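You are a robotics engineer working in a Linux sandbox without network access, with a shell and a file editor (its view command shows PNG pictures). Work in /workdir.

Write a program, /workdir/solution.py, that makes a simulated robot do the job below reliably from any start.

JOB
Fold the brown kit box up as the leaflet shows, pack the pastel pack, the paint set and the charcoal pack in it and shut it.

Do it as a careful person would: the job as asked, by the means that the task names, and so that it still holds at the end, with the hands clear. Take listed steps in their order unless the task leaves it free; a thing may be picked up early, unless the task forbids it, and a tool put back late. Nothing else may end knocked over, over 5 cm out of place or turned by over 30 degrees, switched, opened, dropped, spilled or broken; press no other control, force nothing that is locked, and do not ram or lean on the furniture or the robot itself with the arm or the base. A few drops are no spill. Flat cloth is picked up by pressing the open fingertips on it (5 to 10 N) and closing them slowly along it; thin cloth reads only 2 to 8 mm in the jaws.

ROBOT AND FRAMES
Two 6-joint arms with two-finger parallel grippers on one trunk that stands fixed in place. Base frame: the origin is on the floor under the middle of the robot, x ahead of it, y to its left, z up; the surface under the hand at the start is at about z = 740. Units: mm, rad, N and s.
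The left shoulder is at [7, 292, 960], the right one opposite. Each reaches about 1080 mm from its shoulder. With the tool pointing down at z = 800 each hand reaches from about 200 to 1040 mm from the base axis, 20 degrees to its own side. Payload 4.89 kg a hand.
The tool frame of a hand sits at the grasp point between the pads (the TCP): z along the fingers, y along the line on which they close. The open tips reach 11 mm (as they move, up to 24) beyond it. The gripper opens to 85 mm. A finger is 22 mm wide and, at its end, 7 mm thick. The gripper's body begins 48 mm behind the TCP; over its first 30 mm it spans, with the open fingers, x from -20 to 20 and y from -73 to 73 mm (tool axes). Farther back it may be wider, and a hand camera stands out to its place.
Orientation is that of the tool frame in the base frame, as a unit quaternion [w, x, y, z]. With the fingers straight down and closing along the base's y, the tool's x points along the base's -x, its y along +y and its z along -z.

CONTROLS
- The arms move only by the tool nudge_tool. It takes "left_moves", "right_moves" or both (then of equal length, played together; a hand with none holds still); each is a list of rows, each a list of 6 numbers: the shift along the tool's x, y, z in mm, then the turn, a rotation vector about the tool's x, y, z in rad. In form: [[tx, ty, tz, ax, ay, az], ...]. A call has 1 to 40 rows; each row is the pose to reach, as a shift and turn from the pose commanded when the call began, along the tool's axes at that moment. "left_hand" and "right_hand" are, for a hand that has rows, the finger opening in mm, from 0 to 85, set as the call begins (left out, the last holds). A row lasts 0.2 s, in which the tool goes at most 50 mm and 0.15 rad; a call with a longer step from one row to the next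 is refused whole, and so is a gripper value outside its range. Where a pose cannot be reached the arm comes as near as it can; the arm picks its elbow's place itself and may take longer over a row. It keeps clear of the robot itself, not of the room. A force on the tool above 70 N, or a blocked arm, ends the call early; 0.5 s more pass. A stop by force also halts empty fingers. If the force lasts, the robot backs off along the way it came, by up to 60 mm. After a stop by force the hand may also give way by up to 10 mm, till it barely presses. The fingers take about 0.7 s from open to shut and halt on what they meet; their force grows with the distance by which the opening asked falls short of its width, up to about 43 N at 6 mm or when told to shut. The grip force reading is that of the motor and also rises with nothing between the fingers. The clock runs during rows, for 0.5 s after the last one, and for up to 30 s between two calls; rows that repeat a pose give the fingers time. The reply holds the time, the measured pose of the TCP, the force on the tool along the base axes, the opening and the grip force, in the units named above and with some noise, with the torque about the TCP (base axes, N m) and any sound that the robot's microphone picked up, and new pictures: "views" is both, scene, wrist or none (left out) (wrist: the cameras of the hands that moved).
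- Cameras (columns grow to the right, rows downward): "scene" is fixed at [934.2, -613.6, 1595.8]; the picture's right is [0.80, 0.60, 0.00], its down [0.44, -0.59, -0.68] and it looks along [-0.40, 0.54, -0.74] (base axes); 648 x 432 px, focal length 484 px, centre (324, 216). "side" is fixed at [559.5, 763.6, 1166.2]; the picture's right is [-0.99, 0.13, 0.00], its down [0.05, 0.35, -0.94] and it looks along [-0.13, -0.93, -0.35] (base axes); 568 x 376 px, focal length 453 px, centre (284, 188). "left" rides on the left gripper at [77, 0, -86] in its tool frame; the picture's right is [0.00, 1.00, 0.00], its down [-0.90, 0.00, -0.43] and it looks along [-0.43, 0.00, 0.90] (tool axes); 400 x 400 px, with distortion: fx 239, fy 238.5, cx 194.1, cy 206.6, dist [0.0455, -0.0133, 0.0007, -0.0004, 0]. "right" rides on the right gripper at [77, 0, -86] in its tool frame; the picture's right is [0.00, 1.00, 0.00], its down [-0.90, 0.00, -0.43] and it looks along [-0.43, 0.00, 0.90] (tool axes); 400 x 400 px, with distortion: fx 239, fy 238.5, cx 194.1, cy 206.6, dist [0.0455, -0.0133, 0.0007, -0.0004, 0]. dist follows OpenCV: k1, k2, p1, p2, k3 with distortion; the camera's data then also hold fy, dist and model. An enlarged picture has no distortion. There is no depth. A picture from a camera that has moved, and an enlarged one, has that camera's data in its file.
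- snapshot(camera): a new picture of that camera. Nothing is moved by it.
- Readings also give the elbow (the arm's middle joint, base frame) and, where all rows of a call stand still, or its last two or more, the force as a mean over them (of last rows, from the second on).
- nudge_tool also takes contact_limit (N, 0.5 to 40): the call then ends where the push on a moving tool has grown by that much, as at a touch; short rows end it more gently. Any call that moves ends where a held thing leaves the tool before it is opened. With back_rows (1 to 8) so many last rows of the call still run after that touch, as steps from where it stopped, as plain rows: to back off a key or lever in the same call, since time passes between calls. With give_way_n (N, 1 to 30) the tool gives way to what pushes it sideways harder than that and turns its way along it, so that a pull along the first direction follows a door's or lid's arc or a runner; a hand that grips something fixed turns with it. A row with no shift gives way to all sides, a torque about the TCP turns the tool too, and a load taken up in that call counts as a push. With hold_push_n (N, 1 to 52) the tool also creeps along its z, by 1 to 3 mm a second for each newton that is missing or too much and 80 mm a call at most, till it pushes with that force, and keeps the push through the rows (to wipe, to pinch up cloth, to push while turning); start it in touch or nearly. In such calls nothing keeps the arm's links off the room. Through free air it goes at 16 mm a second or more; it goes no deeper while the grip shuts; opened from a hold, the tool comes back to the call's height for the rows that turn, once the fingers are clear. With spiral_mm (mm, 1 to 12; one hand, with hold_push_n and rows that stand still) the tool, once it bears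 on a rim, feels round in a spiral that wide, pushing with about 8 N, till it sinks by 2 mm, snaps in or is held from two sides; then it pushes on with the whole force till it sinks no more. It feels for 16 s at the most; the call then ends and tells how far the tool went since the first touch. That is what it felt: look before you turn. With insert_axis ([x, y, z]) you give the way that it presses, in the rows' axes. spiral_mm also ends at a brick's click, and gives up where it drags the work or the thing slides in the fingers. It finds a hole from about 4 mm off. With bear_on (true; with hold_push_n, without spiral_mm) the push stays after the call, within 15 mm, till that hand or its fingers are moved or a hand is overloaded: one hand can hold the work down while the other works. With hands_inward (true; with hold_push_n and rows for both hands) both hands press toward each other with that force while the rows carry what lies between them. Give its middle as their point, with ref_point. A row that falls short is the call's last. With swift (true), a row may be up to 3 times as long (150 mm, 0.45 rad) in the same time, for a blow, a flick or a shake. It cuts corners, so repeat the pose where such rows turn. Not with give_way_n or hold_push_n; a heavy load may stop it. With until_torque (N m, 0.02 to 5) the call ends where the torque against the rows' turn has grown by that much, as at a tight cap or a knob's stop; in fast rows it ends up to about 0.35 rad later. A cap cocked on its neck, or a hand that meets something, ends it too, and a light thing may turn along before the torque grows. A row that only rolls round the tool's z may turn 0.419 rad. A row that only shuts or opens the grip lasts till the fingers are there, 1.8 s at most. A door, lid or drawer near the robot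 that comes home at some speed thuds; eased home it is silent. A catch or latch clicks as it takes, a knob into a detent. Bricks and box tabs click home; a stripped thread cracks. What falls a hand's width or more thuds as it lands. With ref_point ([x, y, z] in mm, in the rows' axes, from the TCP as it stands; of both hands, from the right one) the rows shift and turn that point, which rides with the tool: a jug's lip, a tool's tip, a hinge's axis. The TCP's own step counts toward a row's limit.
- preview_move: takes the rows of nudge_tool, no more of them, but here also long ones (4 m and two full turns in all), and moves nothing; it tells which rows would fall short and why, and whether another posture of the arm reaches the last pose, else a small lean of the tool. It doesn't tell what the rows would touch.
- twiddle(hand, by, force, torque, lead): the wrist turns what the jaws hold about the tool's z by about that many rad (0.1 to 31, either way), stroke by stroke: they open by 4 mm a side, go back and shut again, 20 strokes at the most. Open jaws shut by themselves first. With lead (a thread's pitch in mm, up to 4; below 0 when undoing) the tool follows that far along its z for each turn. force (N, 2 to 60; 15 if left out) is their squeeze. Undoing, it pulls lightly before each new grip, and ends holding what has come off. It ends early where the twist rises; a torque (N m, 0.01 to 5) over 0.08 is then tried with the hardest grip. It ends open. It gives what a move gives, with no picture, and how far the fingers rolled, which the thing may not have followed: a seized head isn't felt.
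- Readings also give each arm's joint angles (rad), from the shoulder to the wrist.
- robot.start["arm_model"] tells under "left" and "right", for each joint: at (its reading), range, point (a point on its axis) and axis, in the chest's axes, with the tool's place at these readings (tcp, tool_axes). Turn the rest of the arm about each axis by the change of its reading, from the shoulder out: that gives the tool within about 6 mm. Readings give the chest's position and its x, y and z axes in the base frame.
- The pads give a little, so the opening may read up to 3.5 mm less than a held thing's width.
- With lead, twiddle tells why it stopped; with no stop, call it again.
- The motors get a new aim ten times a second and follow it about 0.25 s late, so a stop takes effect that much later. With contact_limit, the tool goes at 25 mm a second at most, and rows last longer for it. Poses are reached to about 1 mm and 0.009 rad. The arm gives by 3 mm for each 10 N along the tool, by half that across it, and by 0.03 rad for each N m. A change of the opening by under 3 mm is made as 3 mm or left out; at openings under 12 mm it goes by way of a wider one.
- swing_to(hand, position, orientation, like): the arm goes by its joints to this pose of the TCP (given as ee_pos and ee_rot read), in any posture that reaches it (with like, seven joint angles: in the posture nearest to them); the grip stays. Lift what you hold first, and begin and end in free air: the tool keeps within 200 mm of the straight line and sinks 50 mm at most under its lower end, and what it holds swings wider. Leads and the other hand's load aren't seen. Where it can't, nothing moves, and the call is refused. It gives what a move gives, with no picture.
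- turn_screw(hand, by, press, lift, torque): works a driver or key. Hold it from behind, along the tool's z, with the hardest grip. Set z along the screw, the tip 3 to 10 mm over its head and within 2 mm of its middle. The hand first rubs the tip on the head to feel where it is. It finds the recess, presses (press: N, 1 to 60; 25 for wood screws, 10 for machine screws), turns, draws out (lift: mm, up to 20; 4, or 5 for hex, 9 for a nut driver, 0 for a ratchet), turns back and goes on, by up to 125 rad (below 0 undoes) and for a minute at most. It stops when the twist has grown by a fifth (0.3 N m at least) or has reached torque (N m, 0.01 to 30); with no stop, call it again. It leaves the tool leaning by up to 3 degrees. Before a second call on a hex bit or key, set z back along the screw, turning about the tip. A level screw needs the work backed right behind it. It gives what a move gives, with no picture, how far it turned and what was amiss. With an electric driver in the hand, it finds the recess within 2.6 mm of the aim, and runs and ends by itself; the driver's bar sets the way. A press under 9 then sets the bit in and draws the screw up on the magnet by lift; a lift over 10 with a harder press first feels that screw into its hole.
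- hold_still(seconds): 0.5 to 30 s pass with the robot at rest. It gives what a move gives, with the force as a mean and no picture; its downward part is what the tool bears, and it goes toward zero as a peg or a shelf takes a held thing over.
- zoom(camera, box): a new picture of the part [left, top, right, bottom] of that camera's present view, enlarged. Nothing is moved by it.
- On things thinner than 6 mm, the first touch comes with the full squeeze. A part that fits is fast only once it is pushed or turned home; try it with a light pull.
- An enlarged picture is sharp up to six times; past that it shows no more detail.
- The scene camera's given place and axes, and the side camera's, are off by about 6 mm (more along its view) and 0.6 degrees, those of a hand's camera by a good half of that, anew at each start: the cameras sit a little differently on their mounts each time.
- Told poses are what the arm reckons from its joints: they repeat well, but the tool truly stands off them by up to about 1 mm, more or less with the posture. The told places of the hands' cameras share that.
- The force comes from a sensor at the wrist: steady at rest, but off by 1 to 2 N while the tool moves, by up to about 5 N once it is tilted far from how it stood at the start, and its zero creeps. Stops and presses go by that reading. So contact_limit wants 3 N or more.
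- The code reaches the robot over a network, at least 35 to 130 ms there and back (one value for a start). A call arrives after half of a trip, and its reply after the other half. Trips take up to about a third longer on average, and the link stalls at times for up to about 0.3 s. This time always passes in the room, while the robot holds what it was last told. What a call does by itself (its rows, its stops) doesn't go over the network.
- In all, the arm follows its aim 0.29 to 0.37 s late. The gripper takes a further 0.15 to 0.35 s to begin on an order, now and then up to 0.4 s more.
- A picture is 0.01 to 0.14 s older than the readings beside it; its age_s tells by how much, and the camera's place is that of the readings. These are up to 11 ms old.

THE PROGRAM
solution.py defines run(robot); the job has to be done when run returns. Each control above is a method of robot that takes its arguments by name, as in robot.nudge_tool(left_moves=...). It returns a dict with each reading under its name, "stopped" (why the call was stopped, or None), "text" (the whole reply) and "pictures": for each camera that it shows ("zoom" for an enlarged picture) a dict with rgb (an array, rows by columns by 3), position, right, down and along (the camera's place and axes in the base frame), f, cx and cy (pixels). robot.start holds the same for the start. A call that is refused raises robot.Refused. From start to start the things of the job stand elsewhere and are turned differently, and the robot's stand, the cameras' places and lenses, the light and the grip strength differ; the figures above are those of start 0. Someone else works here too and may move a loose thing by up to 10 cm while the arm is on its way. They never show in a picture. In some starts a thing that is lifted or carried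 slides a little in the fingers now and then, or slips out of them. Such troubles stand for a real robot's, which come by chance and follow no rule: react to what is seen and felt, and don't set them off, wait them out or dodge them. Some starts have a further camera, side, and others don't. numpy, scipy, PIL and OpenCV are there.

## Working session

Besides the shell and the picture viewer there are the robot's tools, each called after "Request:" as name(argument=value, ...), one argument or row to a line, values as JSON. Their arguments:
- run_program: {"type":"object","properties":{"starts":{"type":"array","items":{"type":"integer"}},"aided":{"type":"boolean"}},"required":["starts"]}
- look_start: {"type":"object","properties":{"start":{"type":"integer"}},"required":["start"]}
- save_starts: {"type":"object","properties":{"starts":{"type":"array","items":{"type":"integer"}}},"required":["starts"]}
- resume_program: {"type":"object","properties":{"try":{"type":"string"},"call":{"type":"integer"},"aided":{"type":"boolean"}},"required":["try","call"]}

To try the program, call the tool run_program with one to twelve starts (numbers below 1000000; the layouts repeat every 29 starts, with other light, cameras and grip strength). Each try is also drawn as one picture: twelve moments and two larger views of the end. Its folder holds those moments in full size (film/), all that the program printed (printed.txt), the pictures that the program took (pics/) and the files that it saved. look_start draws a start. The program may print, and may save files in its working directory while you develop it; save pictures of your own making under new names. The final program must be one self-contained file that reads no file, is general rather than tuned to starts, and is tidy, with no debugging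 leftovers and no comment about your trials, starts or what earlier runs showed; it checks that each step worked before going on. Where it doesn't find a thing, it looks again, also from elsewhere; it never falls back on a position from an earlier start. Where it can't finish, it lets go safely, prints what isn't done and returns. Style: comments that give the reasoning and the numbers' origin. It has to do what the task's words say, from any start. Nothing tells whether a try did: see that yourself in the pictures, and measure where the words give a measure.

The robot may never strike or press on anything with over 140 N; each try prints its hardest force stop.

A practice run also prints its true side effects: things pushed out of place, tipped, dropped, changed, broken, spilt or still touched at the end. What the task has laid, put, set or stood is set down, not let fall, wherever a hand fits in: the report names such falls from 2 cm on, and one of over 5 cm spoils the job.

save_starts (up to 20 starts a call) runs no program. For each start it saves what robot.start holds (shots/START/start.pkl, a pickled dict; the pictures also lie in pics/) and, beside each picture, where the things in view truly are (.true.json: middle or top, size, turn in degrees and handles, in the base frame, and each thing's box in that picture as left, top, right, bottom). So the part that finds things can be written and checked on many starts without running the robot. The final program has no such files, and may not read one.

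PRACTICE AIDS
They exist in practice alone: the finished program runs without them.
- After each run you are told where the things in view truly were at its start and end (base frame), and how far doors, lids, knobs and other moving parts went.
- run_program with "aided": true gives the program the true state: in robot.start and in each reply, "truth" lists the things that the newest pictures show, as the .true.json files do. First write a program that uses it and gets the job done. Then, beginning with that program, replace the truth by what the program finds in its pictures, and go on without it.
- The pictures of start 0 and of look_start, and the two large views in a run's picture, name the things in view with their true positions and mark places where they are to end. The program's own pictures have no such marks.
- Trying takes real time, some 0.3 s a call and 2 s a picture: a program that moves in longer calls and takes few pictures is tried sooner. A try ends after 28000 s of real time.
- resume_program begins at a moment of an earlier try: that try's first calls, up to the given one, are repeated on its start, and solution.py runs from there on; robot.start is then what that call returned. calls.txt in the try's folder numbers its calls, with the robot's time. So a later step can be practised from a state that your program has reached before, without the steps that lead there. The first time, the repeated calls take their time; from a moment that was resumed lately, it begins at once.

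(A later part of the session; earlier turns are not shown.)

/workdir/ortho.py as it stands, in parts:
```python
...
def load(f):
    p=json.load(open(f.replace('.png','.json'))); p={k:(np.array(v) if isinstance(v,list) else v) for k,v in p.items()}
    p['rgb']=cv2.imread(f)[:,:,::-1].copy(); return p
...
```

```bash
cd /workdir && cat lib3.py lib4.py pre.py t.py mk.sh
```

```text
TIPPTS=np.array([[sx*x,sy*y,-z] for x,y,z in((11,6,0),(11,13,6)) for sx in(1,-1) for sy in(1,-1)])
class X(W):
    def lean(s,cam,lu,lv):
        return s.ori(cam,np.degrees(np.arctan2(lv,lu)),np.hypot(lu,lv))
    def Fb(s,h): return s.Rb.T@s.F(h)
    def engage(s,h,P,out,want=6,x=-11):
        s.travel(h,P(6,6),0); s.go(h,[P(6,5)]*3); F0=s.Fb(h)
        s.go(h,P(6,-6),contact_limit=4,step=2)
        z=s.where(h,x=x)[2]
        zc=z-0.6; gap=-1.5; log=[]
        s.go(h,[P(6,zc),P(4,zc),P(gap,zc)]+[P(gap,zc)]*2,step=2)
        for k in range(7):
            F=s.Fb(h)-F0; log.append((round(F@out,1),round(F[2],1)))
            if F@out>want+1.0*max(F[2],0): break
            gap-=0.8; s.go(h,[P(gap,zc)]*3)
        s.move(**{h:[P(gap,z-3),P(gap,z-6),P(gap,z-6),P(gap,z-3),P(gap,z)]},quiet=True)
        print('  engage',h,'z',z.round(1),'gap',round(gap,1),[tuple(map(float,l)) for l in log])
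        return z,gap,F0
    def fold2(s,h,P,ddeg,L,peak,r=38,dwell=12,cam=None):
        P=np.array([*P,0.]); d=unit(ddeg); cam=ddeg if cam is None else cam
        R=s.ori(cam,ddeg+180,2); x=-11 if cam==ddeg else 11
        TT=lambda a,z:s.at(P+d*a+Z*z,R,x=x)
        for k in range(3):
            z,gap,F0=s.engage(h,lambda g,z:TT(L+g,z),d,x=x)
            def C(th):
                a=rad(th)
                if th<=90:
                    o=np.interp(th,[0,40,90],[0,0,L-r]); pu=np.interp(th,[0,35,55],[-gap,-gap,-0.8])
                    return TT(L*np.cos(a)-pu,z+L*np.sin(a)-o)
                return TT(r*np.cos(a)+0.8*np.sin(a),z+0.8+r*np.sin(a)-0.8*np.cos(a)+np.interp(th,[150,180],[0,1.2]))
            s.go(h,[C(t) for t in np.arange(0,37,3)]+[C(36)]*2); s.ang('36')
            if (s.Fb(h)-F0)@d>2.5: break
        s.go(h,[C(t) for t in np.arange(39,61,3)]+[C(t) for t in np.arange(65,peak,5)]+[C(peak)]*2); s.ang('peak')
        s.dwell(dwell)
        s.go(h,[C(t) for t in np.arange(peak,59,-8)]); s.ang('rest')
    def ear2(s,h,e,peak=146,dwell=6,r=44,z=5):
        sg=SG[h]; Hp=np.array([e*62.4,sg*87,0])
        def C(phi,off=0):
            a=rad(phi); d=np.array([e*np.cos(a),-sg*np.sin(a),0]); m=np.array([e*np.sin(a),sg*np.cos(a),0])
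            roll=np.interp(phi,[0,45,135,180],[0,40,-40,0])
            R=s.lean(90*sg-e*sg*roll,np.interp(phi,[0,90,180],[14,10,14])*m[0],13*m[1]); pts=TIPPTS@(s.Rb.T@R).T
            rise=np.interp(phi,[0,60,100,135,160],[0,7,8,2,0])
            return s.at(Hp+d*r+m*(0.8+off-(pts@m).min())+Z*(z+rise-pts[:,2].min()),R)
        s.travel(h,C(0,16),0)
        for a,b in((0,30),(30,60),(60,90),(90,120),(120,peak)):
            s.go(h,[C(p) for p in np.linspace(a,b,6)],contact_limit=10); s.ang(b)
            if s.last['stopped']: raise Exception('jam')
        s.dwell(dwell)
        s.go(h,[C(p) for p in np.arange(peak,59,-8)]); s.ang('rest')
    def square_side(s,h):
        sg=SG[h]; R=s.lean(90*sg,0,8*sg); P=lambda v:s.at([0,sg*v,32],R,x=-11)
        s.travel(h,P(104),0); s.go(h,P(85.5),step=4,contact_limit=4); s.ang('squared'); s.dwell(5); s.go(h,P(100),step=5); s.ang('rest')
    def front_up(s,h,dwell=10,peak=178):
        s.fold2(h,(-121.5,0),180,53,peak,dwell=4,cam=0)
        R=s.ori(0,0,1); TT=lambda a,z:s.at([-a,0,z],R,x=11)
        s.travel(h,TT(140,1.5),0,z=840)
        s.go(h,TT(110,1.5),step=2,contact_limit=6); a0=-s.where(h,x=11)[0]; s.ang(f'root {a0:.1f}')
        L=a0-64.7
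        def C(th):
            a=rad(th); p=np.interp(th,[0,40,60],[2.5,2.5,-0.8])
            return TT(64.7+L*np.cos(a)-p,1.5+L*np.sin(a)-np.interp(th,[0,45,90],[0,0,20]))
        for a,b in((0,15),(15,30),(30,45),(45,60),(60,75),(75,87)):
            s.go(h,[C(t) for t in np.arange(a,b+1,3)]); s.ang(b)
        s.dwell(dwell)
        s.go(h,[C(t) for t in np.arange(87,39,-5)]+[TT(125,28)]); s.ang('rest')
    def roll_in(s,h,v=50,rho=33):
        sg=SG[h]
        def G(u,z,g,lean):
            R=s.lean(90*sg,-lean,5*sg); y=g/2*np.sign((s.Rb.T@R)[0,1])
            return s.at([u,sg*v,z],R,y=-y,g=g)
        s.travel(h,G(-118,32,64,12),64,z=900); s.ang('around')
        s.go(h,[G(-100,36,64,12),G(-85,42,64,15),G(-68,45,64,18)],step=4,contact_limit=8); s.ang('upright')
        s.go(h,[G(-68,45,g,18) for g in(64,40,40,40)],40,step=15); s.ang('over')
        s.go(h,[G(-67,42,40,0)],astep=0.04,contact_limit=12); s.ang('down'); u0=-67
        for g in(36,31,26,21,16,12,7):
            z=53.5-np.sqrt(rho**2-(g-6.3)**2); u0=np.interp(g,[12,30],[-65.5,-67])
            s.go(h,[G(u0,z,g,0)]*3,g,step=4); s.ang(f"g{g} {s.last[h+'_finger_gap']} {s.last[h+'_grip_force']} {s.last.get('sound','')}")
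        s.go(h,[s.cmd[h]]*3,20); s.ang('open')
        s.up(h); s.ang('up')
class Y(X):
    def shot(s,name,P=(-64,0,30),half=90,cams=('side','scene')):
        for c in cams:
            p=s.r.start['pictures'].get(c) or s.__dict__.setdefault('cams',{}).get(c)
            if p is None:
                try: p=s.cams[c]=s.r.snapshot(camera=c)['pictures'][c]
                except Exception as e: continue
            d=s.O+s.Rb@np.array(P,float)-p['position']; z=d@p['along']; x=p['cx']+p['f']*(d@p['right'])/z; y=p['cy']+p['f']*(d@p['down'])/z; w=p['f']*half/z
            Hh,Ww=p['rgb'].shape[:2]
            try: r=s.r.zoom(camera=c,box=[int(max(0,x-w*1.4)),int(max(0,y-w)),int(min(Ww,x+w*1.4)),int(min(Hh,y+w))])
            except Exception as e: print('zoom',e); continue
            s.k=getattr(s,'k',0)+1
            cv2.imwrite(f'z{s.k:02d}_{name}_{c}.png',r['pictures']['zoom']['rgb'][:,:,::-1])
    def roll2(s,h,v=45,uw=-66.5,shots=False):
        sg=SG[h]
        def G(u,z,g,lean):
            R=s.lean(90*sg,-lean,5*sg*lean/25); y=g/2*np.sign((s.Rb.T@R)[0,1])
            return s.at([u,sg*v,z],R,y=-y,g=g)
        g=44
        s.travel(h,G(-122,40,g+30,25),g+30,z=900); s.ang('around')
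        s.go(h,[G(-112,30,g+30,25),G(-100,35,g+30,25),G(-85,42,g+30,25),G(-72,46,g+30,25)],step=4,contact_limit=8); s.ang('upright')
        for gg in (64,54,44,36):
            s.go(h,G(-69,46,gg,25),step=4); s.go(h,[s.cmd[h]]*2,gg); s.ang(f'g{gg}')
        if shots: s.shot('over')
        s.go(h,[G(uw,44,36,12)],astep=0.04,contact_limit=12); s.ang('lean12')
        s.go(h,[G(uw,42,36,0)],astep=0.04,contact_limit=12); s.ang('down')
        if shots: s.shot('down')
        for g,z in((30,34),(24,27),(18,23),(12,21),(6,20)):
            s.go(h,G(uw,z,g,0),step=3,contact_limit=15); s.ang('  moved'); s.go(h,[s.cmd[h]]*2,g); s.ang(f"g{g} {s.last[h+'_finger_gap']} {s.last[h+'_grip_force']} {s.last.get('sound','')}")
            if shots and g in(24,6): s.shot(f'g{g}')
        s.go(h,[s.cmd[h]]*2,0); s.ang(f"g0 {s.last[h+'_finger_gap']} {s.last[h+'_grip_force']} {s.last.get('sound','')}")
        s.go(h,[s.cmd[h]]*3,20); s.ang('open')
        s.up(h); s.ang('up')
    def pinch_front(s,h,v=-35,lean=25,z=24):
        sg=SG[h]; R=s.lean(90*sg,0,lean*sg)
        s.travel(h,s.at([-62.3,v,z],R),30,back=50)
        s.go(h,[s.cmd[h]]*3,2); s.ang(f"pinched {s.last[h+'_finger_gap']} {s.last[h+'_grip_force']}")
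    def release(s,h,g=30,back=50):
        s.go(h,[s.cmd[h]]*3,g); p,R=s.cmd[h]; s.go(h,(p-R[:,2]*back,R),step=15)
    def raise_lid(s,h,v=35,dwell=15,maxlean=35):
        sg=SG[h]
        def C(be,la,g=0):
            th=be+la; lean=np.clip(th-30,0,maxlean); e=lambda a:np.array([np.cos(rad(a)),0,np.sin(rad(a))])
            return s.at(np.array([64.6,v,0.8])+53*e(be)+122*e(th)+22*e(90+lean),s.lean(90*sg,-lean,0))
        s.travel(h,C(0,0),60,back=50)
        s.go(h,[s.cmd[h]]*3,0); s.ang(f"pinched {s.last[h+'_finger_gap']} {s.last[h+'_grip_force']}")
        la=lambda be:np.interp(be,[0,15,90],[8,20,20])
        for a,b in((0,15),(15,45),(45,75),(75,88)):
            s.go(h,[C(be,la(be)) for be in np.linspace(a,b,6)],step=8); s.ang(b)
        s.shot('raised',P=(40,0,100),half=130)
        s.dwell(dwell)
        s.go(h,[C(be,la(be)) for be in np.linspace(88,35,10)],step=10); s.ang('back')
        s.release(h,60); s.ang('rest')
    def pack(s,h,name,uv,depth=11):
        t=[t for t in s.last['truth'] if t['name']==name][0]
        L,Wd,Hh=t['size']; 
        a=(t['yaw']-s.yaw-90)%180+90
        R=s.ori(a); c=s.Rb.T@(np.array(t['centre'])-s.O); g=Wd-2.5
        s.travel(h,s.at([c[0],c[1],Hh-depth],R,g=g),min(85,Wd+25),back=40)
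        s.dwell(1); F0=s.F(h)
        s.go(h,[s.cmd[h]]*3,g); s.ang(f"grip {s.last[h+'_finger_gap']} {s.last[h+'_grip_force']}")
        s.up(h,840); s.dwell(1); print('  weight',name,(s.F(h)-F0).round(2))
        R=s.ori(180); P=lambda z:s.at([*uv,Hh-depth+1.6+z],R,g=g)
        s.travel(h,P(5),z=850,back=40); s.go(h,P(-3),step=2,contact_limit=3); s.ang('set')
        s.go(h,[s.meas(h)]*3,Wd+4); s.up(h,850); s.ang('placed')
    def drag(s,h,uv,dv,top):
        R=s.ori(180); P=lambda z,d=0:s.at([uv[0],uv[1]+d,z],R)
        s.travel(h,P(top+5),0,z=850,back=40); s.go(h,P(top-5),step=2,contact_limit=3); z=s.where(h)[2]; s.ang(f'touch {z:.1f}')
        s.go(h,[P(z-1),P(z-1,dv)],step=3); s.ang('dragged'); s.up(h,850)
    def shut(s,h1,h2):
        e=lambda a:np.array([np.cos(rad(a)),0,np.sin(rad(a))])
        v2=25*SG[h2]; l2=12*SG[h2]
        R=s.lean(180,0,l2); corner=lambda be,la:np.array([64.6,v2,0.8])+53*e(be)+122*e(be+la)
        P=lambda be,la,du=0:s.at(corner(be,la)+[du,0,-20],R,x=11)
        s.travel(h2,P(39,11,35),0,z=1000,back=60)
        for be,la in((39,11),(46,17),(54,26),(62,36)):
            s.go(h2,P(be,la),step=8); s.ang(be)
        R1=s.lean(15*SG[h1],25,30*SG[h1]); pts=TIPPTS@(s.Rb.T@R1).T; k=pts[:,0].argmin(); print(pts[k]); Q=lambda u,z:s.at(np.array([u,0,z])-pts[k],R1)
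        s.travel(h1,Q(135,42),0,z=960,back=60)
        s.go(h1,Q(90,42),step=8); s.ang('behind')
        s.go(h1,Q(66.2,40),step=4); s.ang('wall up')
        s.shot('up',P=(40,0,100),half=130)
        Hh=np.array([64.6,v2,53.8])
        def S(a,r,lean): return s.at(Hh+r*e(a),s.lean(180,-lean,l2),x=-11)
        p,_=s.cmd[h2]
        s.go(h2,[(p+s.Rb@[10,0,30],R),S(88,141,-25)],step=15)
        for a,r,lean in((110,141,-30),(125,141,-22),(140,134,-5),(152,124,5),(162,119,10),(170,119,10),(178,119.5,10)):
            s.go(h2,S(a,r,lean),step=6,contact_limit=12); s.ang(a)
            if a in(140,178): s.shot(f'a{a}',P=(0,0,80),half=130)
        p,R=s.cmd[h2]; s.go(h2,[(p+s.Rb@[-15,0,3],R),(p+s.Rb@[-20,0,70],R)],step=8); s.ang('off')
        R=s.ori(180); T=lambda u,z:s.at([u,v2,z],R,x=-11)
        s.go(h2,T(-42,125),step=20)
        s.go(h2,[T(-42,100)],step=10); s.ang('top')
        for z in(80,70,60,55,52,49):
            s.go(h2,[T(-46,z)],step=4); s.ang(z)
        s.dwell(10); s.shot('pressed',P=(0,0,50),half=110)
        p,R=s.cmd[h1]; s.go(h1,(p+s.Rb@[25,0,10],R),step=8); s.ang('back off')
        s.go(h2,T(-46,100),step=5); s.ang('free'); s.dwell(20); s.ang('later')
def resumed(robot,holder=None,f=25):
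    b=Y(robot); b.last=robot.snapshot(camera='side'); b.last=robot.hold_still(seconds=0.5); b.frame(); b.ang('resumed')
    if holder: b.cmd[holder]=(b.meas(holder)[0]-Z*0.3*f,b.meas(holder)[1])
    return b
def lookall(b):
    b.up('left'); b.up('right')
    b.move(left=b.at([60,170,260],b.lean(90,0,10)),right=b.at([-20,-170,260],b.lean(-90,0,-10)),views='both',quiet=True); b.frame(); b.ang('look')
def run(robot):
    b=resumed(robot)
    b.go('left',b.cmd['left'],views='both'); b.frame()
    T=list(b.last['truth'])
    b.park('right')
    b.last['truth']=T; b.pack('left','pastel pack',(2,36))
    b.park('left')
    b.last['truth']=T; b.pack('right','paint set',(2,-35))
    R=b.ori(180)
    b.travel('right',b.at([2,2,14.8],R),0,z=850); b.go('right',[b.at([2,2,14.8],R,g=0)]*4,35); b.ang('spread'); b.up('right',850)
    b.last['truth']=T; b.pack('right','charcoal pack',(2,2),depth=6)
    lookall(b); b.shot('packed',P=(0,0,30),half=110)
    print('t',b.last['time'])
    b.park('left')
    b.shut('left','right')
    lookall(b); b.shot('end',P=(0,0,30),half=110)
cat lib1.py lib2.py lib3.py lib4.py pre.py t.py > solution.py
```

```bash
cd /workdir && cat kin.py arms.py ortho.py reach.py zs.sh mont.py
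```

```text
import numpy as np,pickle,json,glob
from scipy.spatial.transform import Rotation as Rot
def fk(m,q):
    R=np.eye(3);t=np.zeros(3);P=[];A=[]
    for i in range(7):
        p=R@m['point'][i]+t;a=R@np.array(m['axis'][i]);P.append(p);A.append(a)
        D=Rot.from_rotvec(a*(q[i]-m['at'][i])).as_matrix();R=D@R;t=D@(t-p)+p
    return R@m['tcp']+t+[0,0,960],R@np.array(m['tool_axes']).T,np.array(P)+[0,0,960],np.array(A)
def ik(m,p,R,q=None):
    q=np.array(m['at'] if q is None else q,float)
    for k in range(60):
        t,Q,P,A=fk(m,q);e=np.r_[p-t,300*Rot.from_matrix(R@Q.T).as_rotvec()]
        if np.linalg.norm(e)<0.1:break
        J=np.vstack([np.cross(A,t-P).T,300*A.T]);d=np.linalg.solve(J.T@J+100*np.eye(7),J.T@e);q+=d*min(1,0.4/np.abs(d).max())
    return q,np.linalg.norm(e)
def layout(n):
    T={}
    for f in glob.glob(f'shots/{n}/pics/*.true.json'):
        t=json.load(open(f));t=t if isinstance(t,list) else t['things']
        for x in t:T[x['name']]=x
    return T
from kin import *
M=pickle.load(open('shots/2/start.pkl','rb'))['arm_model']
def caps(h,q,g=0):
    t,R,P,A=fk(M[h],q); x,y,z=R.T
    c=t-z*242                       # wrist centre
    w2=P[5]; w1=P[4]; n=(w1-w2)/np.linalg.norm(w1-w2); a5=(c-w2)/np.linalg.norm(c-w2)
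    el=P[3]; el=el-n*((el-w1)@n); sh=np.array([60,420*(1 if h=='left' else -1),960.])
    return {'fore':(el,w1,42),'w1':(w1-n*15,w2-n*15*0,42),'w1b':(w1-n*60,w1+n*15,42),'w2':(w2-a5*15,c,42),'w3':(c-z*15,t-z*110,42),
            'kn':(t-z*70+y*(50+g*.12),t-z*70-y*(50+g*.12),18),'kn2':(t-z*25+y*(16+g/2),t-z*25-y*(16+g/2),14),'fing':(t+z*12,t-z*90,13+g/4),'cam':(t-z*110+x*30,t+x*80-z*100,22),'box':(t-z*92-x*40,t-z*115-x*40,20),
            'upper':(sh-n*138,el-n*131,56)}
def sd(a,b,c,d):
    s=np.linspace(0,1,25)[:,None]; P=a+(b-a)*s; u=d-c; t=np.clip((P-c)@u/(u@u),0,1)[:,None]; return np.linalg.norm(P-c-t*u,axis=1).min()
def clear(qL,qR,gL=0,gR=0):
    L,R=caps('left',qL,gL),caps('right',qR,gR)
    return min((round(sd(a[0],a[1],b[0],b[1])-a[2]-b[2]),i,j) for i,a in L.items() for j,b in R.items())
def solve(h,p,R):
    # start from a posture whose roll is near the wanted one
    m=M[h]; best=None
    for roll in (-2,0,2):
        q0=np.array(m['at'],float); q0[6]=roll; q,e=ik(m,p,R,q0); q[6]=(q[6]+np.pi)%(2*np.pi)-np.pi
        if e<1 and abs(q[5]-1.57)<1.4: return q,e
        if best is None or e<best[1]: best=(q,e)
    return best
if __name__=='__main__':
    import re
    for o in pickle.load(open('runs/032_start2/prev.pkl','rb')):
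        k=re.search(r'\(row (\d+): ([^;]*); short by ([\d.]+)',o['text'])
        if k and 'other arm' in k.group(2):
            i=int(k.group(1))-1; print(i,k.group(3),[clear(o['qL'],solve('right',*o['P'][j])[0]) for j in (max(i-1,0),i)])
        elif not k: print('free',min(clear(o['qL'],solve('right',*P)[0]) for P in o['P'][::4]))
import cv2,json,numpy as np,glob,sys
def load(f):
    p=json.load(open(f.replace('.png','.json'))); p={k:(np.array(v) if isinstance(v,list) else v) for k,v in p.items()}
    p['rgb']=cv2.imread(f)[:,:,::-1].copy(); return p
def proj(p,X):
    d=np.asarray(X,float)-p['position']; z=d@p['along']; x=d@p['right']/z; y=d@p['down']/z
    if 'dist' in p:
        k1,k2,p1,p2,k3=p['dist']; r2=x*x+y*y; s=1+k1*r2+k2*r2*r2+k3*r2**3
        x,y=x*s+2*p1*x*y+p2*(r2+2*x*x),y*s+p1*(r2+2*y*y)+2*p2*x*y
    return np.stack([p['cx']+p['f']*x,p['cy']+p.get('fy',p['f'])*y],-1)
from kin import *
exec(open('lib1.py').read());exec(open('lib2.py').read());exec(open('lib3.py').read())
M=pickle.load(open('shots/2/start.pkl','rb'))['arm_model']
b=X.__new__(X)
for n in range(29):
    T=layout(n);t=T['brown kit box'];b.O=np.array(t['centre'][:2]+[740.]);b.yaw=t['yaw']+90;b.Rb=Rz(b.yaw)
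    out=[]
    for h in H:
        sg=SG[h]
        for p,R in(([0,150*sg,0],b.lean(90*sg,0,0)),([-110,100*sg,0],b.lean(90*sg,-6,10*sg)),([-165,95*sg,0],b.lean(90*sg,0,0)),([-165,95*sg,0],b.lean(90*sg,0,15*sg))):
            q,e=ik(M[h],*b.at(p,R));out.append(f"{q[3]:.2f}"+('!' if e>1 else ''))
        out.append('|')
    L=T.get('leaflet')
    lf=f"leaf {(b.Rb.T@(np.array(L['centre'])-b.O))[:2].round()} {round(L['yaw']+90-b.yaw)}" if L else ''
    print(n,b.O[:2],round(b.yaw),*out,lf,[ (b.Rb.T@(np.array(T[k]['centre'])-b.O))[:2].round().astype(int).tolist() for k in('pastel pack','paint set','charcoal pack') if k in T])
# montage of the zoom shots of a run
python3 mont.py v/a.png ${2:-4} runs/$1*/z*.png; python3 -c "
import cv2;i=cv2.imread('v/a.png');k=min(1,1600/i.shape[1]);cv2.imwrite('v/a.png',cv2.resize(i,None,fx=k,fy=k,interpolation=cv2.INTER_AREA))"
import sys,cv2,numpy as np
def mont(ims,cols,out,labels=None):
    h=max(i.shape[0] for i in ims);w=max(i.shape[1] for i in ims)
    rows=(len(ims)+cols-1)//cols
    M=np.zeros((rows*h,cols*w,3),np.uint8)
    for k,i in enumerate(ims):
        i=i.copy()
        if labels: cv2.putText(i,str(labels[k]),(5,18),0,0.55,(0,255,255),2)
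        M[k//cols*h:k//cols*h+i.shape[0],k%cols*w:k%cols*w+i.shape[1]]=i
    cv2.imwrite(out,M)
if __name__=='__main__':
    out=sys.argv[1];cols=int(sys.argv[2]);fs=sys.argv[3:]
    mont([cv2.imread(f) for f in fs],cols,out,[f.split('/')[-1] if 'shots' not in f else f.split('/')[1] for f in fs])
```

```bash
cd /workdir && python3 reach.py; ls runs; ls shots/2 shots/2/pics; ls runs/033_start2 runs/033_start2/pics | head -80
```

```text
0 [464. -84.] -35 1.80 2.21 2.27 2.29 | 2.49 2.56 2.41 2.60 |  [[-181, 184], [94, -213], [212, -148]]
1 [376.  52.] 19 2.58 2.70 2.56 2.76 | 2.19 2.53 2.50 2.62 | leaf [424. -77.] -13 [[90, 307], [-140, -191], [7, -226]]
2 [ 425. -108.] 17 2.16 2.25 2.11 2.31 | 2.33 2.71 2.74 2.78 | leaf [ 401. -175.] -35 [[9, 255], [-145, -190], [-1, -258]]
3 [423.   3.] 31 2.43 2.45 2.29 2.48 | 2.08 2.47 2.52 2.54 | leaf [ 321. -312.] -22 [[96, 221], [-214, -274], [-100, -308]]
4 [440.  -7.] 16 2.33 2.49 2.37 2.56 | 2.17 2.53 2.52 2.62 |  [[26, 241], [-168, -245], [-30, -238]]
5 [457. -26.] 0 2.18 2.46 2.39 2.55 | 2.26 2.56 2.50 2.65 | leaf [397.   2.] -5 [[-91, 216], [-63, -288], [52, -309]]
6 [417.  70.] -6 2.38 2.72 2.68 2.81 | 2.22 2.41 2.30 2.49 | leaf [434. -38.] 5 [[-38, 260], [-43, -301], [95, -248]]
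7 [423. -63.] 8 2.23 2.41 2.30 2.48 | 2.34 2.69 2.66 2.78 |  [[18, 332], [-51, -214], [56, -254]]
8 [538. 137.] -20 2.02 2.42 2.50 2.48 | 1.88 2.01 1.87 2.07 |  [[-109, 175], [76, -388], [176, -262]]
9 [388.  44.] -10 2.39 2.72 2.68 2.81 | 2.34 2.50 2.37 2.56 | leaf [424. -68.] -7 [[-94, 198], [20, -274], [100, -346]]
10 [489.  53.] -17 2.10 2.48 2.51 2.56 | 2.14 2.30 2.18 2.37 | leaf [395. 119.] 27 [[-136, 146], [-4, -288], [145, -267]]
11 [522. -60.] 21 2.07 2.21 2.09 2.28 | 1.99 2.38 2.44 2.46 |  [[31, 187], [-134, -239], [-57, -332]]
12 [ 450. -153.] -34 1.70 2.12 2.15 2.20 | 2.62 2.74 2.60 2.80 |  [[-248, 215], [80, -238], [175, -188]]
13 [417.  43.] 13 2.45 2.65 2.54 2.73 | 2.16 2.49 2.45 2.58 | leaf [ 358. -149.] -18 [[-24, 181], [-181, -236], [-30, -320]]
14 [424. -23.] 16 2.33 2.47 2.35 2.54 | 2.23 2.59 2.59 2.68 | leaf [ 414. -115.] -24 [[34, 206], [-154, -282], [-37, -293]]
15 [497. -56.] 38 2.17 2.15 1.99 2.18 | 1.92 2.31 2.42 2.36 |  [[128, 254], [-217, -119], [-161, -256]]
16 [419.   8.] 35 2.45 2.43 2.28 2.46 | 2.05 2.44 2.51 2.51 |  [[115, 288], [-202, -160], [-124, -262]]
17 [379. -51.] 15 2.36 2.46 2.33 2.52 | 2.38 2.74 2.72 2.83 | leaf [422. -51.] -18 [[59, 292], [-110, -284], [2, -293]]
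18 [367. -23.] -6 2.34 2.62 2.54 2.71 | 2.49 2.70 2.59 2.78 | leaf [415. 137.] 4 [[-61, 298], [-44, -203], [80, -178]]
19 [450. -29.] 16 2.27 2.42 2.30 2.49 | 2.17 2.54 2.55 2.63 | leaf [392. -97.] -2 [[9, 242], [-152, -281], [-52, -324]]
20 [368.  31.] -27 2.29 2.67 2.70 2.75 | 2.45 2.44 2.29 2.47 | leaf [432. 118.] 35 [[-139, 189], [72, -279], [198, -219]]
21 [418. -42.] -15 2.14 2.48 2.45 2.57 | 2.46 2.64 2.52 2.71 | leaf [383.  59.] 10 [[-162, 260], [-14, -281], [128, -298]]
22 [389. -15.] -4 2.32 2.60 2.53 2.69 | 2.42 2.66 2.56 2.74 | leaf [420. -35.] -1 [[-77, 261], [-55, -290], [45, -240]]
23 [448. -79.] -33 1.87 2.27 2.32 2.35 | 2.52 2.58 2.44 2.63 | leaf [409. 188.] 32 [[-127, 221], [133, -225], [187, -152]]
24 [468. -13.] 30 2.31 2.36 2.21 2.40 | 2.00 2.40 2.46 2.46 | leaf [ 349. -180.] -27 [[63, 283], [-214, -204], [-119, -281]]
25 [532.  55.] 12 2.19 2.46 2.38 2.54 | 1.86 2.23 2.22 2.33 |  [[16, 206], [-112, -280], [-15, -354]]
26 [463.   7.] -18 2.09 2.47 2.48 2.55 | 2.29 2.44 2.32 2.51 | leaf [420. 109.] 13 [[-88, 268], [42, -262], [178, -259]]
27 [474.  33.] 31 2.38 2.45 2.31 2.50 | 1.90 2.31 2.36 2.38 | leaf [ 322. -289.] -34 [[29, 204], [-194, -229], [-61, -260]]
28 [506. -55.] -33 1.76 2.18 2.25 2.26 | 2.35 2.43 2.29 2.49 |  [[-187, 118], [75, -264], [192, -282]]
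003_start5
004_start5
005_start5
006_start5
007_start5
008_start5
009_start5
010_start5
011_start5
012_start5
013_start5
014_start5
015_start2
016_start2
017_start2
018_start2
019_start2
020_start2
021_start0
022_start2
023_start2
024_start2
025_start2
026_start2
027_start2
028_start2
029_start2
030_start2
031_start2
032_start2
033_start2
shots/2:
pics
start.pkl

shots/2/pics:
000_left.json
000_left.png
000_left.true.json
000_right.json
000_right.png
000_right.true.json
000_scene.json
000_scene.png
000_scene.true.json
000_side.json
000_side.png
000_side.true.json
runs/033_start2:
calls.txt
film
film.png
pics
printed.txt
solution.py
z01_packed_side.png
z02_packed_scene.png
z03_up_side.png
z04_up_scene.png
z05_a140_side.png
z06_a140_scene.png
z07_a178_side.png
z08_a178_scene.png
z09_pressed_side.png
z10_pressed_scene.png
z11_end_side.png
z12_end_scene.png

runs/033_start2/pics:
330_left.json
330_left.png
330_right.json
330_right.png
330_scene.json
330_scene.png
331_side.json
331_side.png
333_left.json
333_left.png
333_scene.json
333_scene.png
383_left.json
383_left.png
383_right.json
383_right.png
383_scene.json
383_scene.png
384_side.json
384_side.png
385_zoom.json
385_zoom.png
386_zoom.json
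386_zoom.png
400_zoom.json
400_zoom.png
401_zoom.json
401_zoom.png
407_zoom.json
407_zoom.png
408_zoom.json
408_zoom.png
413_zoom.json
413_zoom.png
414_zoom.json
414_zoom.png
425_zoom.json
425_zoom.png
426_zoom.json
426_zoom.png
433_left.json
433_left.png
433_right.json
433_right.png
433_scene.json
433_scene.png
434_zoom.json
434_zoom.png
435_zoom.json
435_zoom.png
```

View /workdir/start0/pics/000_scene.png

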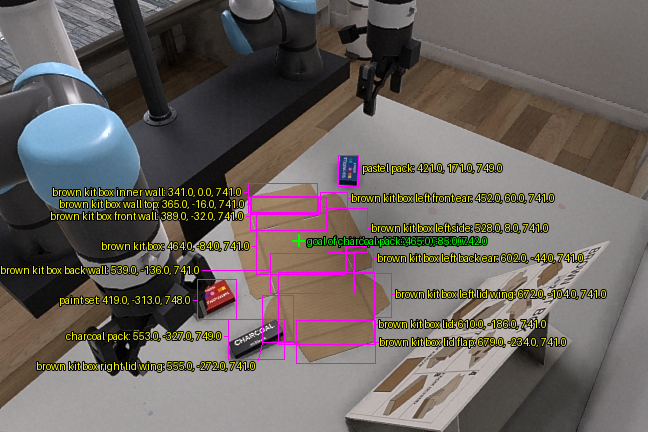

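```bash
cd /workdir && cat shots/2/pics/000_scene.true.json | python3 -c "
import json,sys
t=json.load(sys.stdin)
t=t if isinstance(t,list) else t['things']
for x in t: print(x)
"; cat shots/2/pics/000_left.json; python3 -c "
import pickle
s=pickle.load(open('shots/2/start.pkl','rb'))
print(s.keys()); print(s['text']); print(s['arm_model'])"
```

```text
{'name': 'brown kit box', 'centre': [425.0, -108.0, 741.0], 'size': [172.0, 129.0, 2.0], 'yaw': -73.0, 'tilt': 0, 'foot_top_z': [740.0, 742.0], 'box': [273, 225, 365, 292]}
{'name': 'pastel pack', 'centre': [359.0, 138.0, 749.0], 'size': [95.0, 48.0, 18.0], 'yaw': -92.0, 'tilt': 0, 'foot_top_z': [740.0, 758.0], 'box': [351, 321, 390, 376]}
{'name': 'brown kit box inside', 'top': [426.0, -108.0, 742.0], 'size': [146.0, 96.0], 'yaw': -73.0}
{'name': 'paint set', 'centre': [342.0, -332.0, 748.0], 'size': [80.0, 52.0, 17.0], 'yaw': 124.0, 'tilt': 0, 'foot_top_z': [740.0, 757.0], 'box': [325, 177, 364, 204]}
{'name': 'charcoal pack', 'centre': [499.0, -355.0, 748.0], 'size': [100.0, 32.0, 16.0], 'yaw': -172.0, 'tilt': 0, 'foot_top_z': [740.0, 756.0], 'box': [255, 181, 300, 198]}
{'name': 'brown kit box left lid wing', 'centre': [568.0, 44.0, 741.0], 'handles': [[575.0, 65.0, 741.0]], 'moves': 'turns', 'axis': [0.95, 0.3, 0.0], 'pivot': [571.0, 24.0, 741.0], 'now': 0.0, 'shut_open': [90.0, 0.0], 'box': [206, 299, 270, 333]}
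{'name': 'brown kit box lid', 'centre': [595.0, -55.0, 741.0], 'moves': 'turns', 'axis': [0.3, -0.95, 0.0], 'pivot': [537.0, -73.0, 741.0], 'now': -0.0, 'shut_open': [90.0, 0.0], 'box': [187, 246, 272, 318]}
{'name': 'brown kit box left back ear', 'centre': [478.0, 26.0, 741.0], 'handles': [[502.0, 22.0, 741.0]], 'moves': 'turns', 'axis': [0.3, -0.95, 0.0], 'pivot': [451.0, 18.0, 741.0], 'now': 0.0, 'shut_open': [90.0, 0.0], 'box': [272, 292, 312, 317]}
{'name': 'brown kit box back wall', 'centre': [512.0, -81.0, 741.0], 'moves': 'turns', 'axis': [0.3, -0.95, 0.0], 'pivot': [487.0, -89.0, 741.0], 'now': -0.0, 'shut_open': [90.0, 0.0], 'box': [247, 239, 301, 300]}
{'name': 'brown kit box lid flap', 'centre': [675.0, -30.0, 741.0], 'handles': [[690.0, -26.0, 741.0]], 'moves': 'turns', 'axis': [0.3, -0.95, 0.0], 'pivot': [654.0, -37.0, 741.0], 'now': -0.0, 'shut_open': [90.0, 0.0], 'box': [164, 262, 203, 320]}
{'name': 'brown kit box left side', 'centre': [391.0, 0.0, 741.0], 'moves': 'turns', 'axis': [0.95, 0.3, 0.0], 'pivot': [399.0, -26.0, 741.0], 'now': -0.0, 'shut_open': [90.0, 0.0], 'box': [302, 274, 377, 312]}
{'name': 'brown kit box right lid wing', 'centre': [629.0, -152.0, 741.0], 'handles': [[647.0, -165.0, 741.0]], 'moves': 'turns', 'axis': [-0.95, -0.3, 0.0], 'pivot': [620.0, -134.0, 741.0], 'now': 0.0, 'shut_open': [90.0, 0.0], 'box': [189, 239, 245, 260]}
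{'name': 'brown kit box right back ear', 'centre': [545.0, -188.0, 741.0], 'handles': [[564.0, -178.0, 741.0]], 'moves': 'turns', 'axis': [0.3, -0.95, 0.0], 'pivot': [518.0, -197.0, 741.0], 'now': 0.0, 'shut_open': [90.0, 0.0], 'box': [241, 225, 273, 245]}
{'name': 'brown kit box right side', 'centre': [458.0, -216.0, 741.0], 'moves': 'turns', 'axis': [-0.95, -0.3, 0.0], 'pivot': [450.0, -190.0, 741.0], 'now': -0.0, 'shut_open': [90.0, 0.0], 'box': [266, 212, 329, 238]}
{'name': 'leaflet', 'centre': [860.0, -158.0, 873.0], 'size': [420.0, 193.0, 265.0], 'yaw': -108.0, 'tilt': 0, 'foot_top_z': [740.0, 1005.0], 'box': [0, 86, 187, 340]}
{'name': 'brown kit box left front ear', 'centre': [304.0, -28.0, 741.0], 'handles': [[286.0, -45.0, 741.0]], 'moves': 'turns', 'axis': [-0.3, 0.95, 0.0], 'pivot': [332.0, -19.0, 741.0], 'now': -0.0, 'shut_open': [90.0, 0.0], 'box': [365, 267, 403, 292]}
{"position": [483.7, 5.0, 1163.2], "right": [-0.001, 1.0, -0.0011], "down": [0.9032, 0.0014, 0.4292], "along": [0.4292, -0.0006, -0.9032], "f": 239.0, "cx": 194.1, "cy": 206.6, "fy": 238.5, "dist": [0.0455, -0.0133, 0.0007, -0.0004, 0], "model": "radial", "age_s": 0.028}dict_keys(['stopped', 'text', 'time', 'left_ee_pos', 'left_ee_rot', 'left_wrist_force', 'left_wrist_torque', 'left_finger_gap', 'left_grip_force', 'left_joint angles', 'left_elbow', 'right_ee_pos', 'right_ee_rot', 'right_wrist_force', 'right_wrist_torque', 'right_finger_gap', 'right_grip_force', 'right_joint angles', 'right_elbow', 'chest position', 'chest axes', 'pictures', 'arm_model'])
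time: 0.0
left_ee_pos: [560.4, 5.4, 1078.0]
left_ee_rot: [0.0, 0.0, 1.0, 0.0]
left_wrist_force: [0.0, 0.0, 0.0]
left_wrist_torque: [0.0, 0.0, 0.0]
left_finger_gap: 85.2
left_grip_force: 0.1
left_joint angles: [0.483, 0.351, 0.0, 1.319, 1.67, 1.571, 0.485]
left_elbow: [186.1, 346.1, 1359.0]
right_ee_pos: [540.4, -494.0, 1080.4]
right_ee_rot: [0.0, -0.001, 1.0, 0.0]
right_wrist_force: [0.0, 0.0, 0.0]
right_wrist_torque: [0.0, 0.0, 0.0]
right_finger_gap: 85.2
right_grip_force: 0.0
right_joint angles: [-0.433, -0.047, 0.0, 1.777, 1.73, 1.571, -0.433]
right_elbow: [45.0, -405.0, 1384.9]
chest position: [0.1, -0.1, 960.0]
chest axes: [[1.0, 0.0004, 0.0], [-0.0004, 1.0, 0.0], [0.0, 0.0, 1.0]]
{'left': {'at': [0.48415, 0.35081, 0.0, 1.32017, 1.6708, 1.57062, 0.4845], 'range': [[-2.96706, 2.96706], [-1.65806, 1.95477], [0.0, 0.0], [0.03491, 2.86234], [-1.15192, 4.76475], [-2.96706, 2.96706], [-3.05433, 3.05433]], 'point': [[60.0, 420.0, 0.0], [-4.2, 297.9, 0.0], [-4.2, 297.9, 0.0], [186.0, 345.8, 399.1], [531.2, 164.2, 359.8], [472.1, 51.8, 359.8], [560.6, 5.3, 259.8]], 'axis': [[0.0, 0.0, -1.0], [0.4655, 0.8851, 0.0], [0.0, 0.0, 0.0], [0.4655, 0.8851, 0.0], [-0.4655, -0.8851, 0.0], [0.8851, -0.4655, -0.0004], [0.0004, -0.0001, 1.0]], 'slides': [False, False, False, False, False, False, False], 'tcp': [560.5, 5.3, 117.8], 'tool_axes': [[-1.0, -0.0002, 0.0004], [-0.0002, 1.0, 0.0001], [-0.0004, 0.0001, -1.0]]}, 'right': {'at': [-0.43249, -0.0466, 0.0, 1.7764, 1.7291, 1.57097, -0.43337], 'range': [[-2.96706, 2.96706], [-1.65806, 1.95477], [0.0, 0.0], [0.03491, 2.86234], [-1.15192, 4.76475], [-2.96706, 2.96706], [-3.05433, 3.05433]], 'point': [[60.0, -420.0, 0.0], [117.8, -294.7, 0.0], [117.8, -294.7, 0.0], [45.0, -405.4, 424.5], [396.4, -567.6, 362.4], [449.6, -452.3, 362.4], [540.4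, -494.1, 262.3]], 'axis': [[0.0, 0.0, 1.0], [0.4191, 0.9079, 0.0], [0.0, 0.0, 0.0], [0.4191, 0.9079, 0.0], [-0.4191, -0.9079, 0.0], [-0.9079, 0.4191, 0.0008], [-0.0008, 0.0002, -1.0]], 'slides': [False, False, False, False, False, False, False], 'tcp': [540.2, -494.1, 120.3], 'tool_axes': [[-1.0, -0.0009, 0.0008], [-0.0009, 1.0, 0.0002], [-0.0008, 0.0002, -1.0]]}}
```

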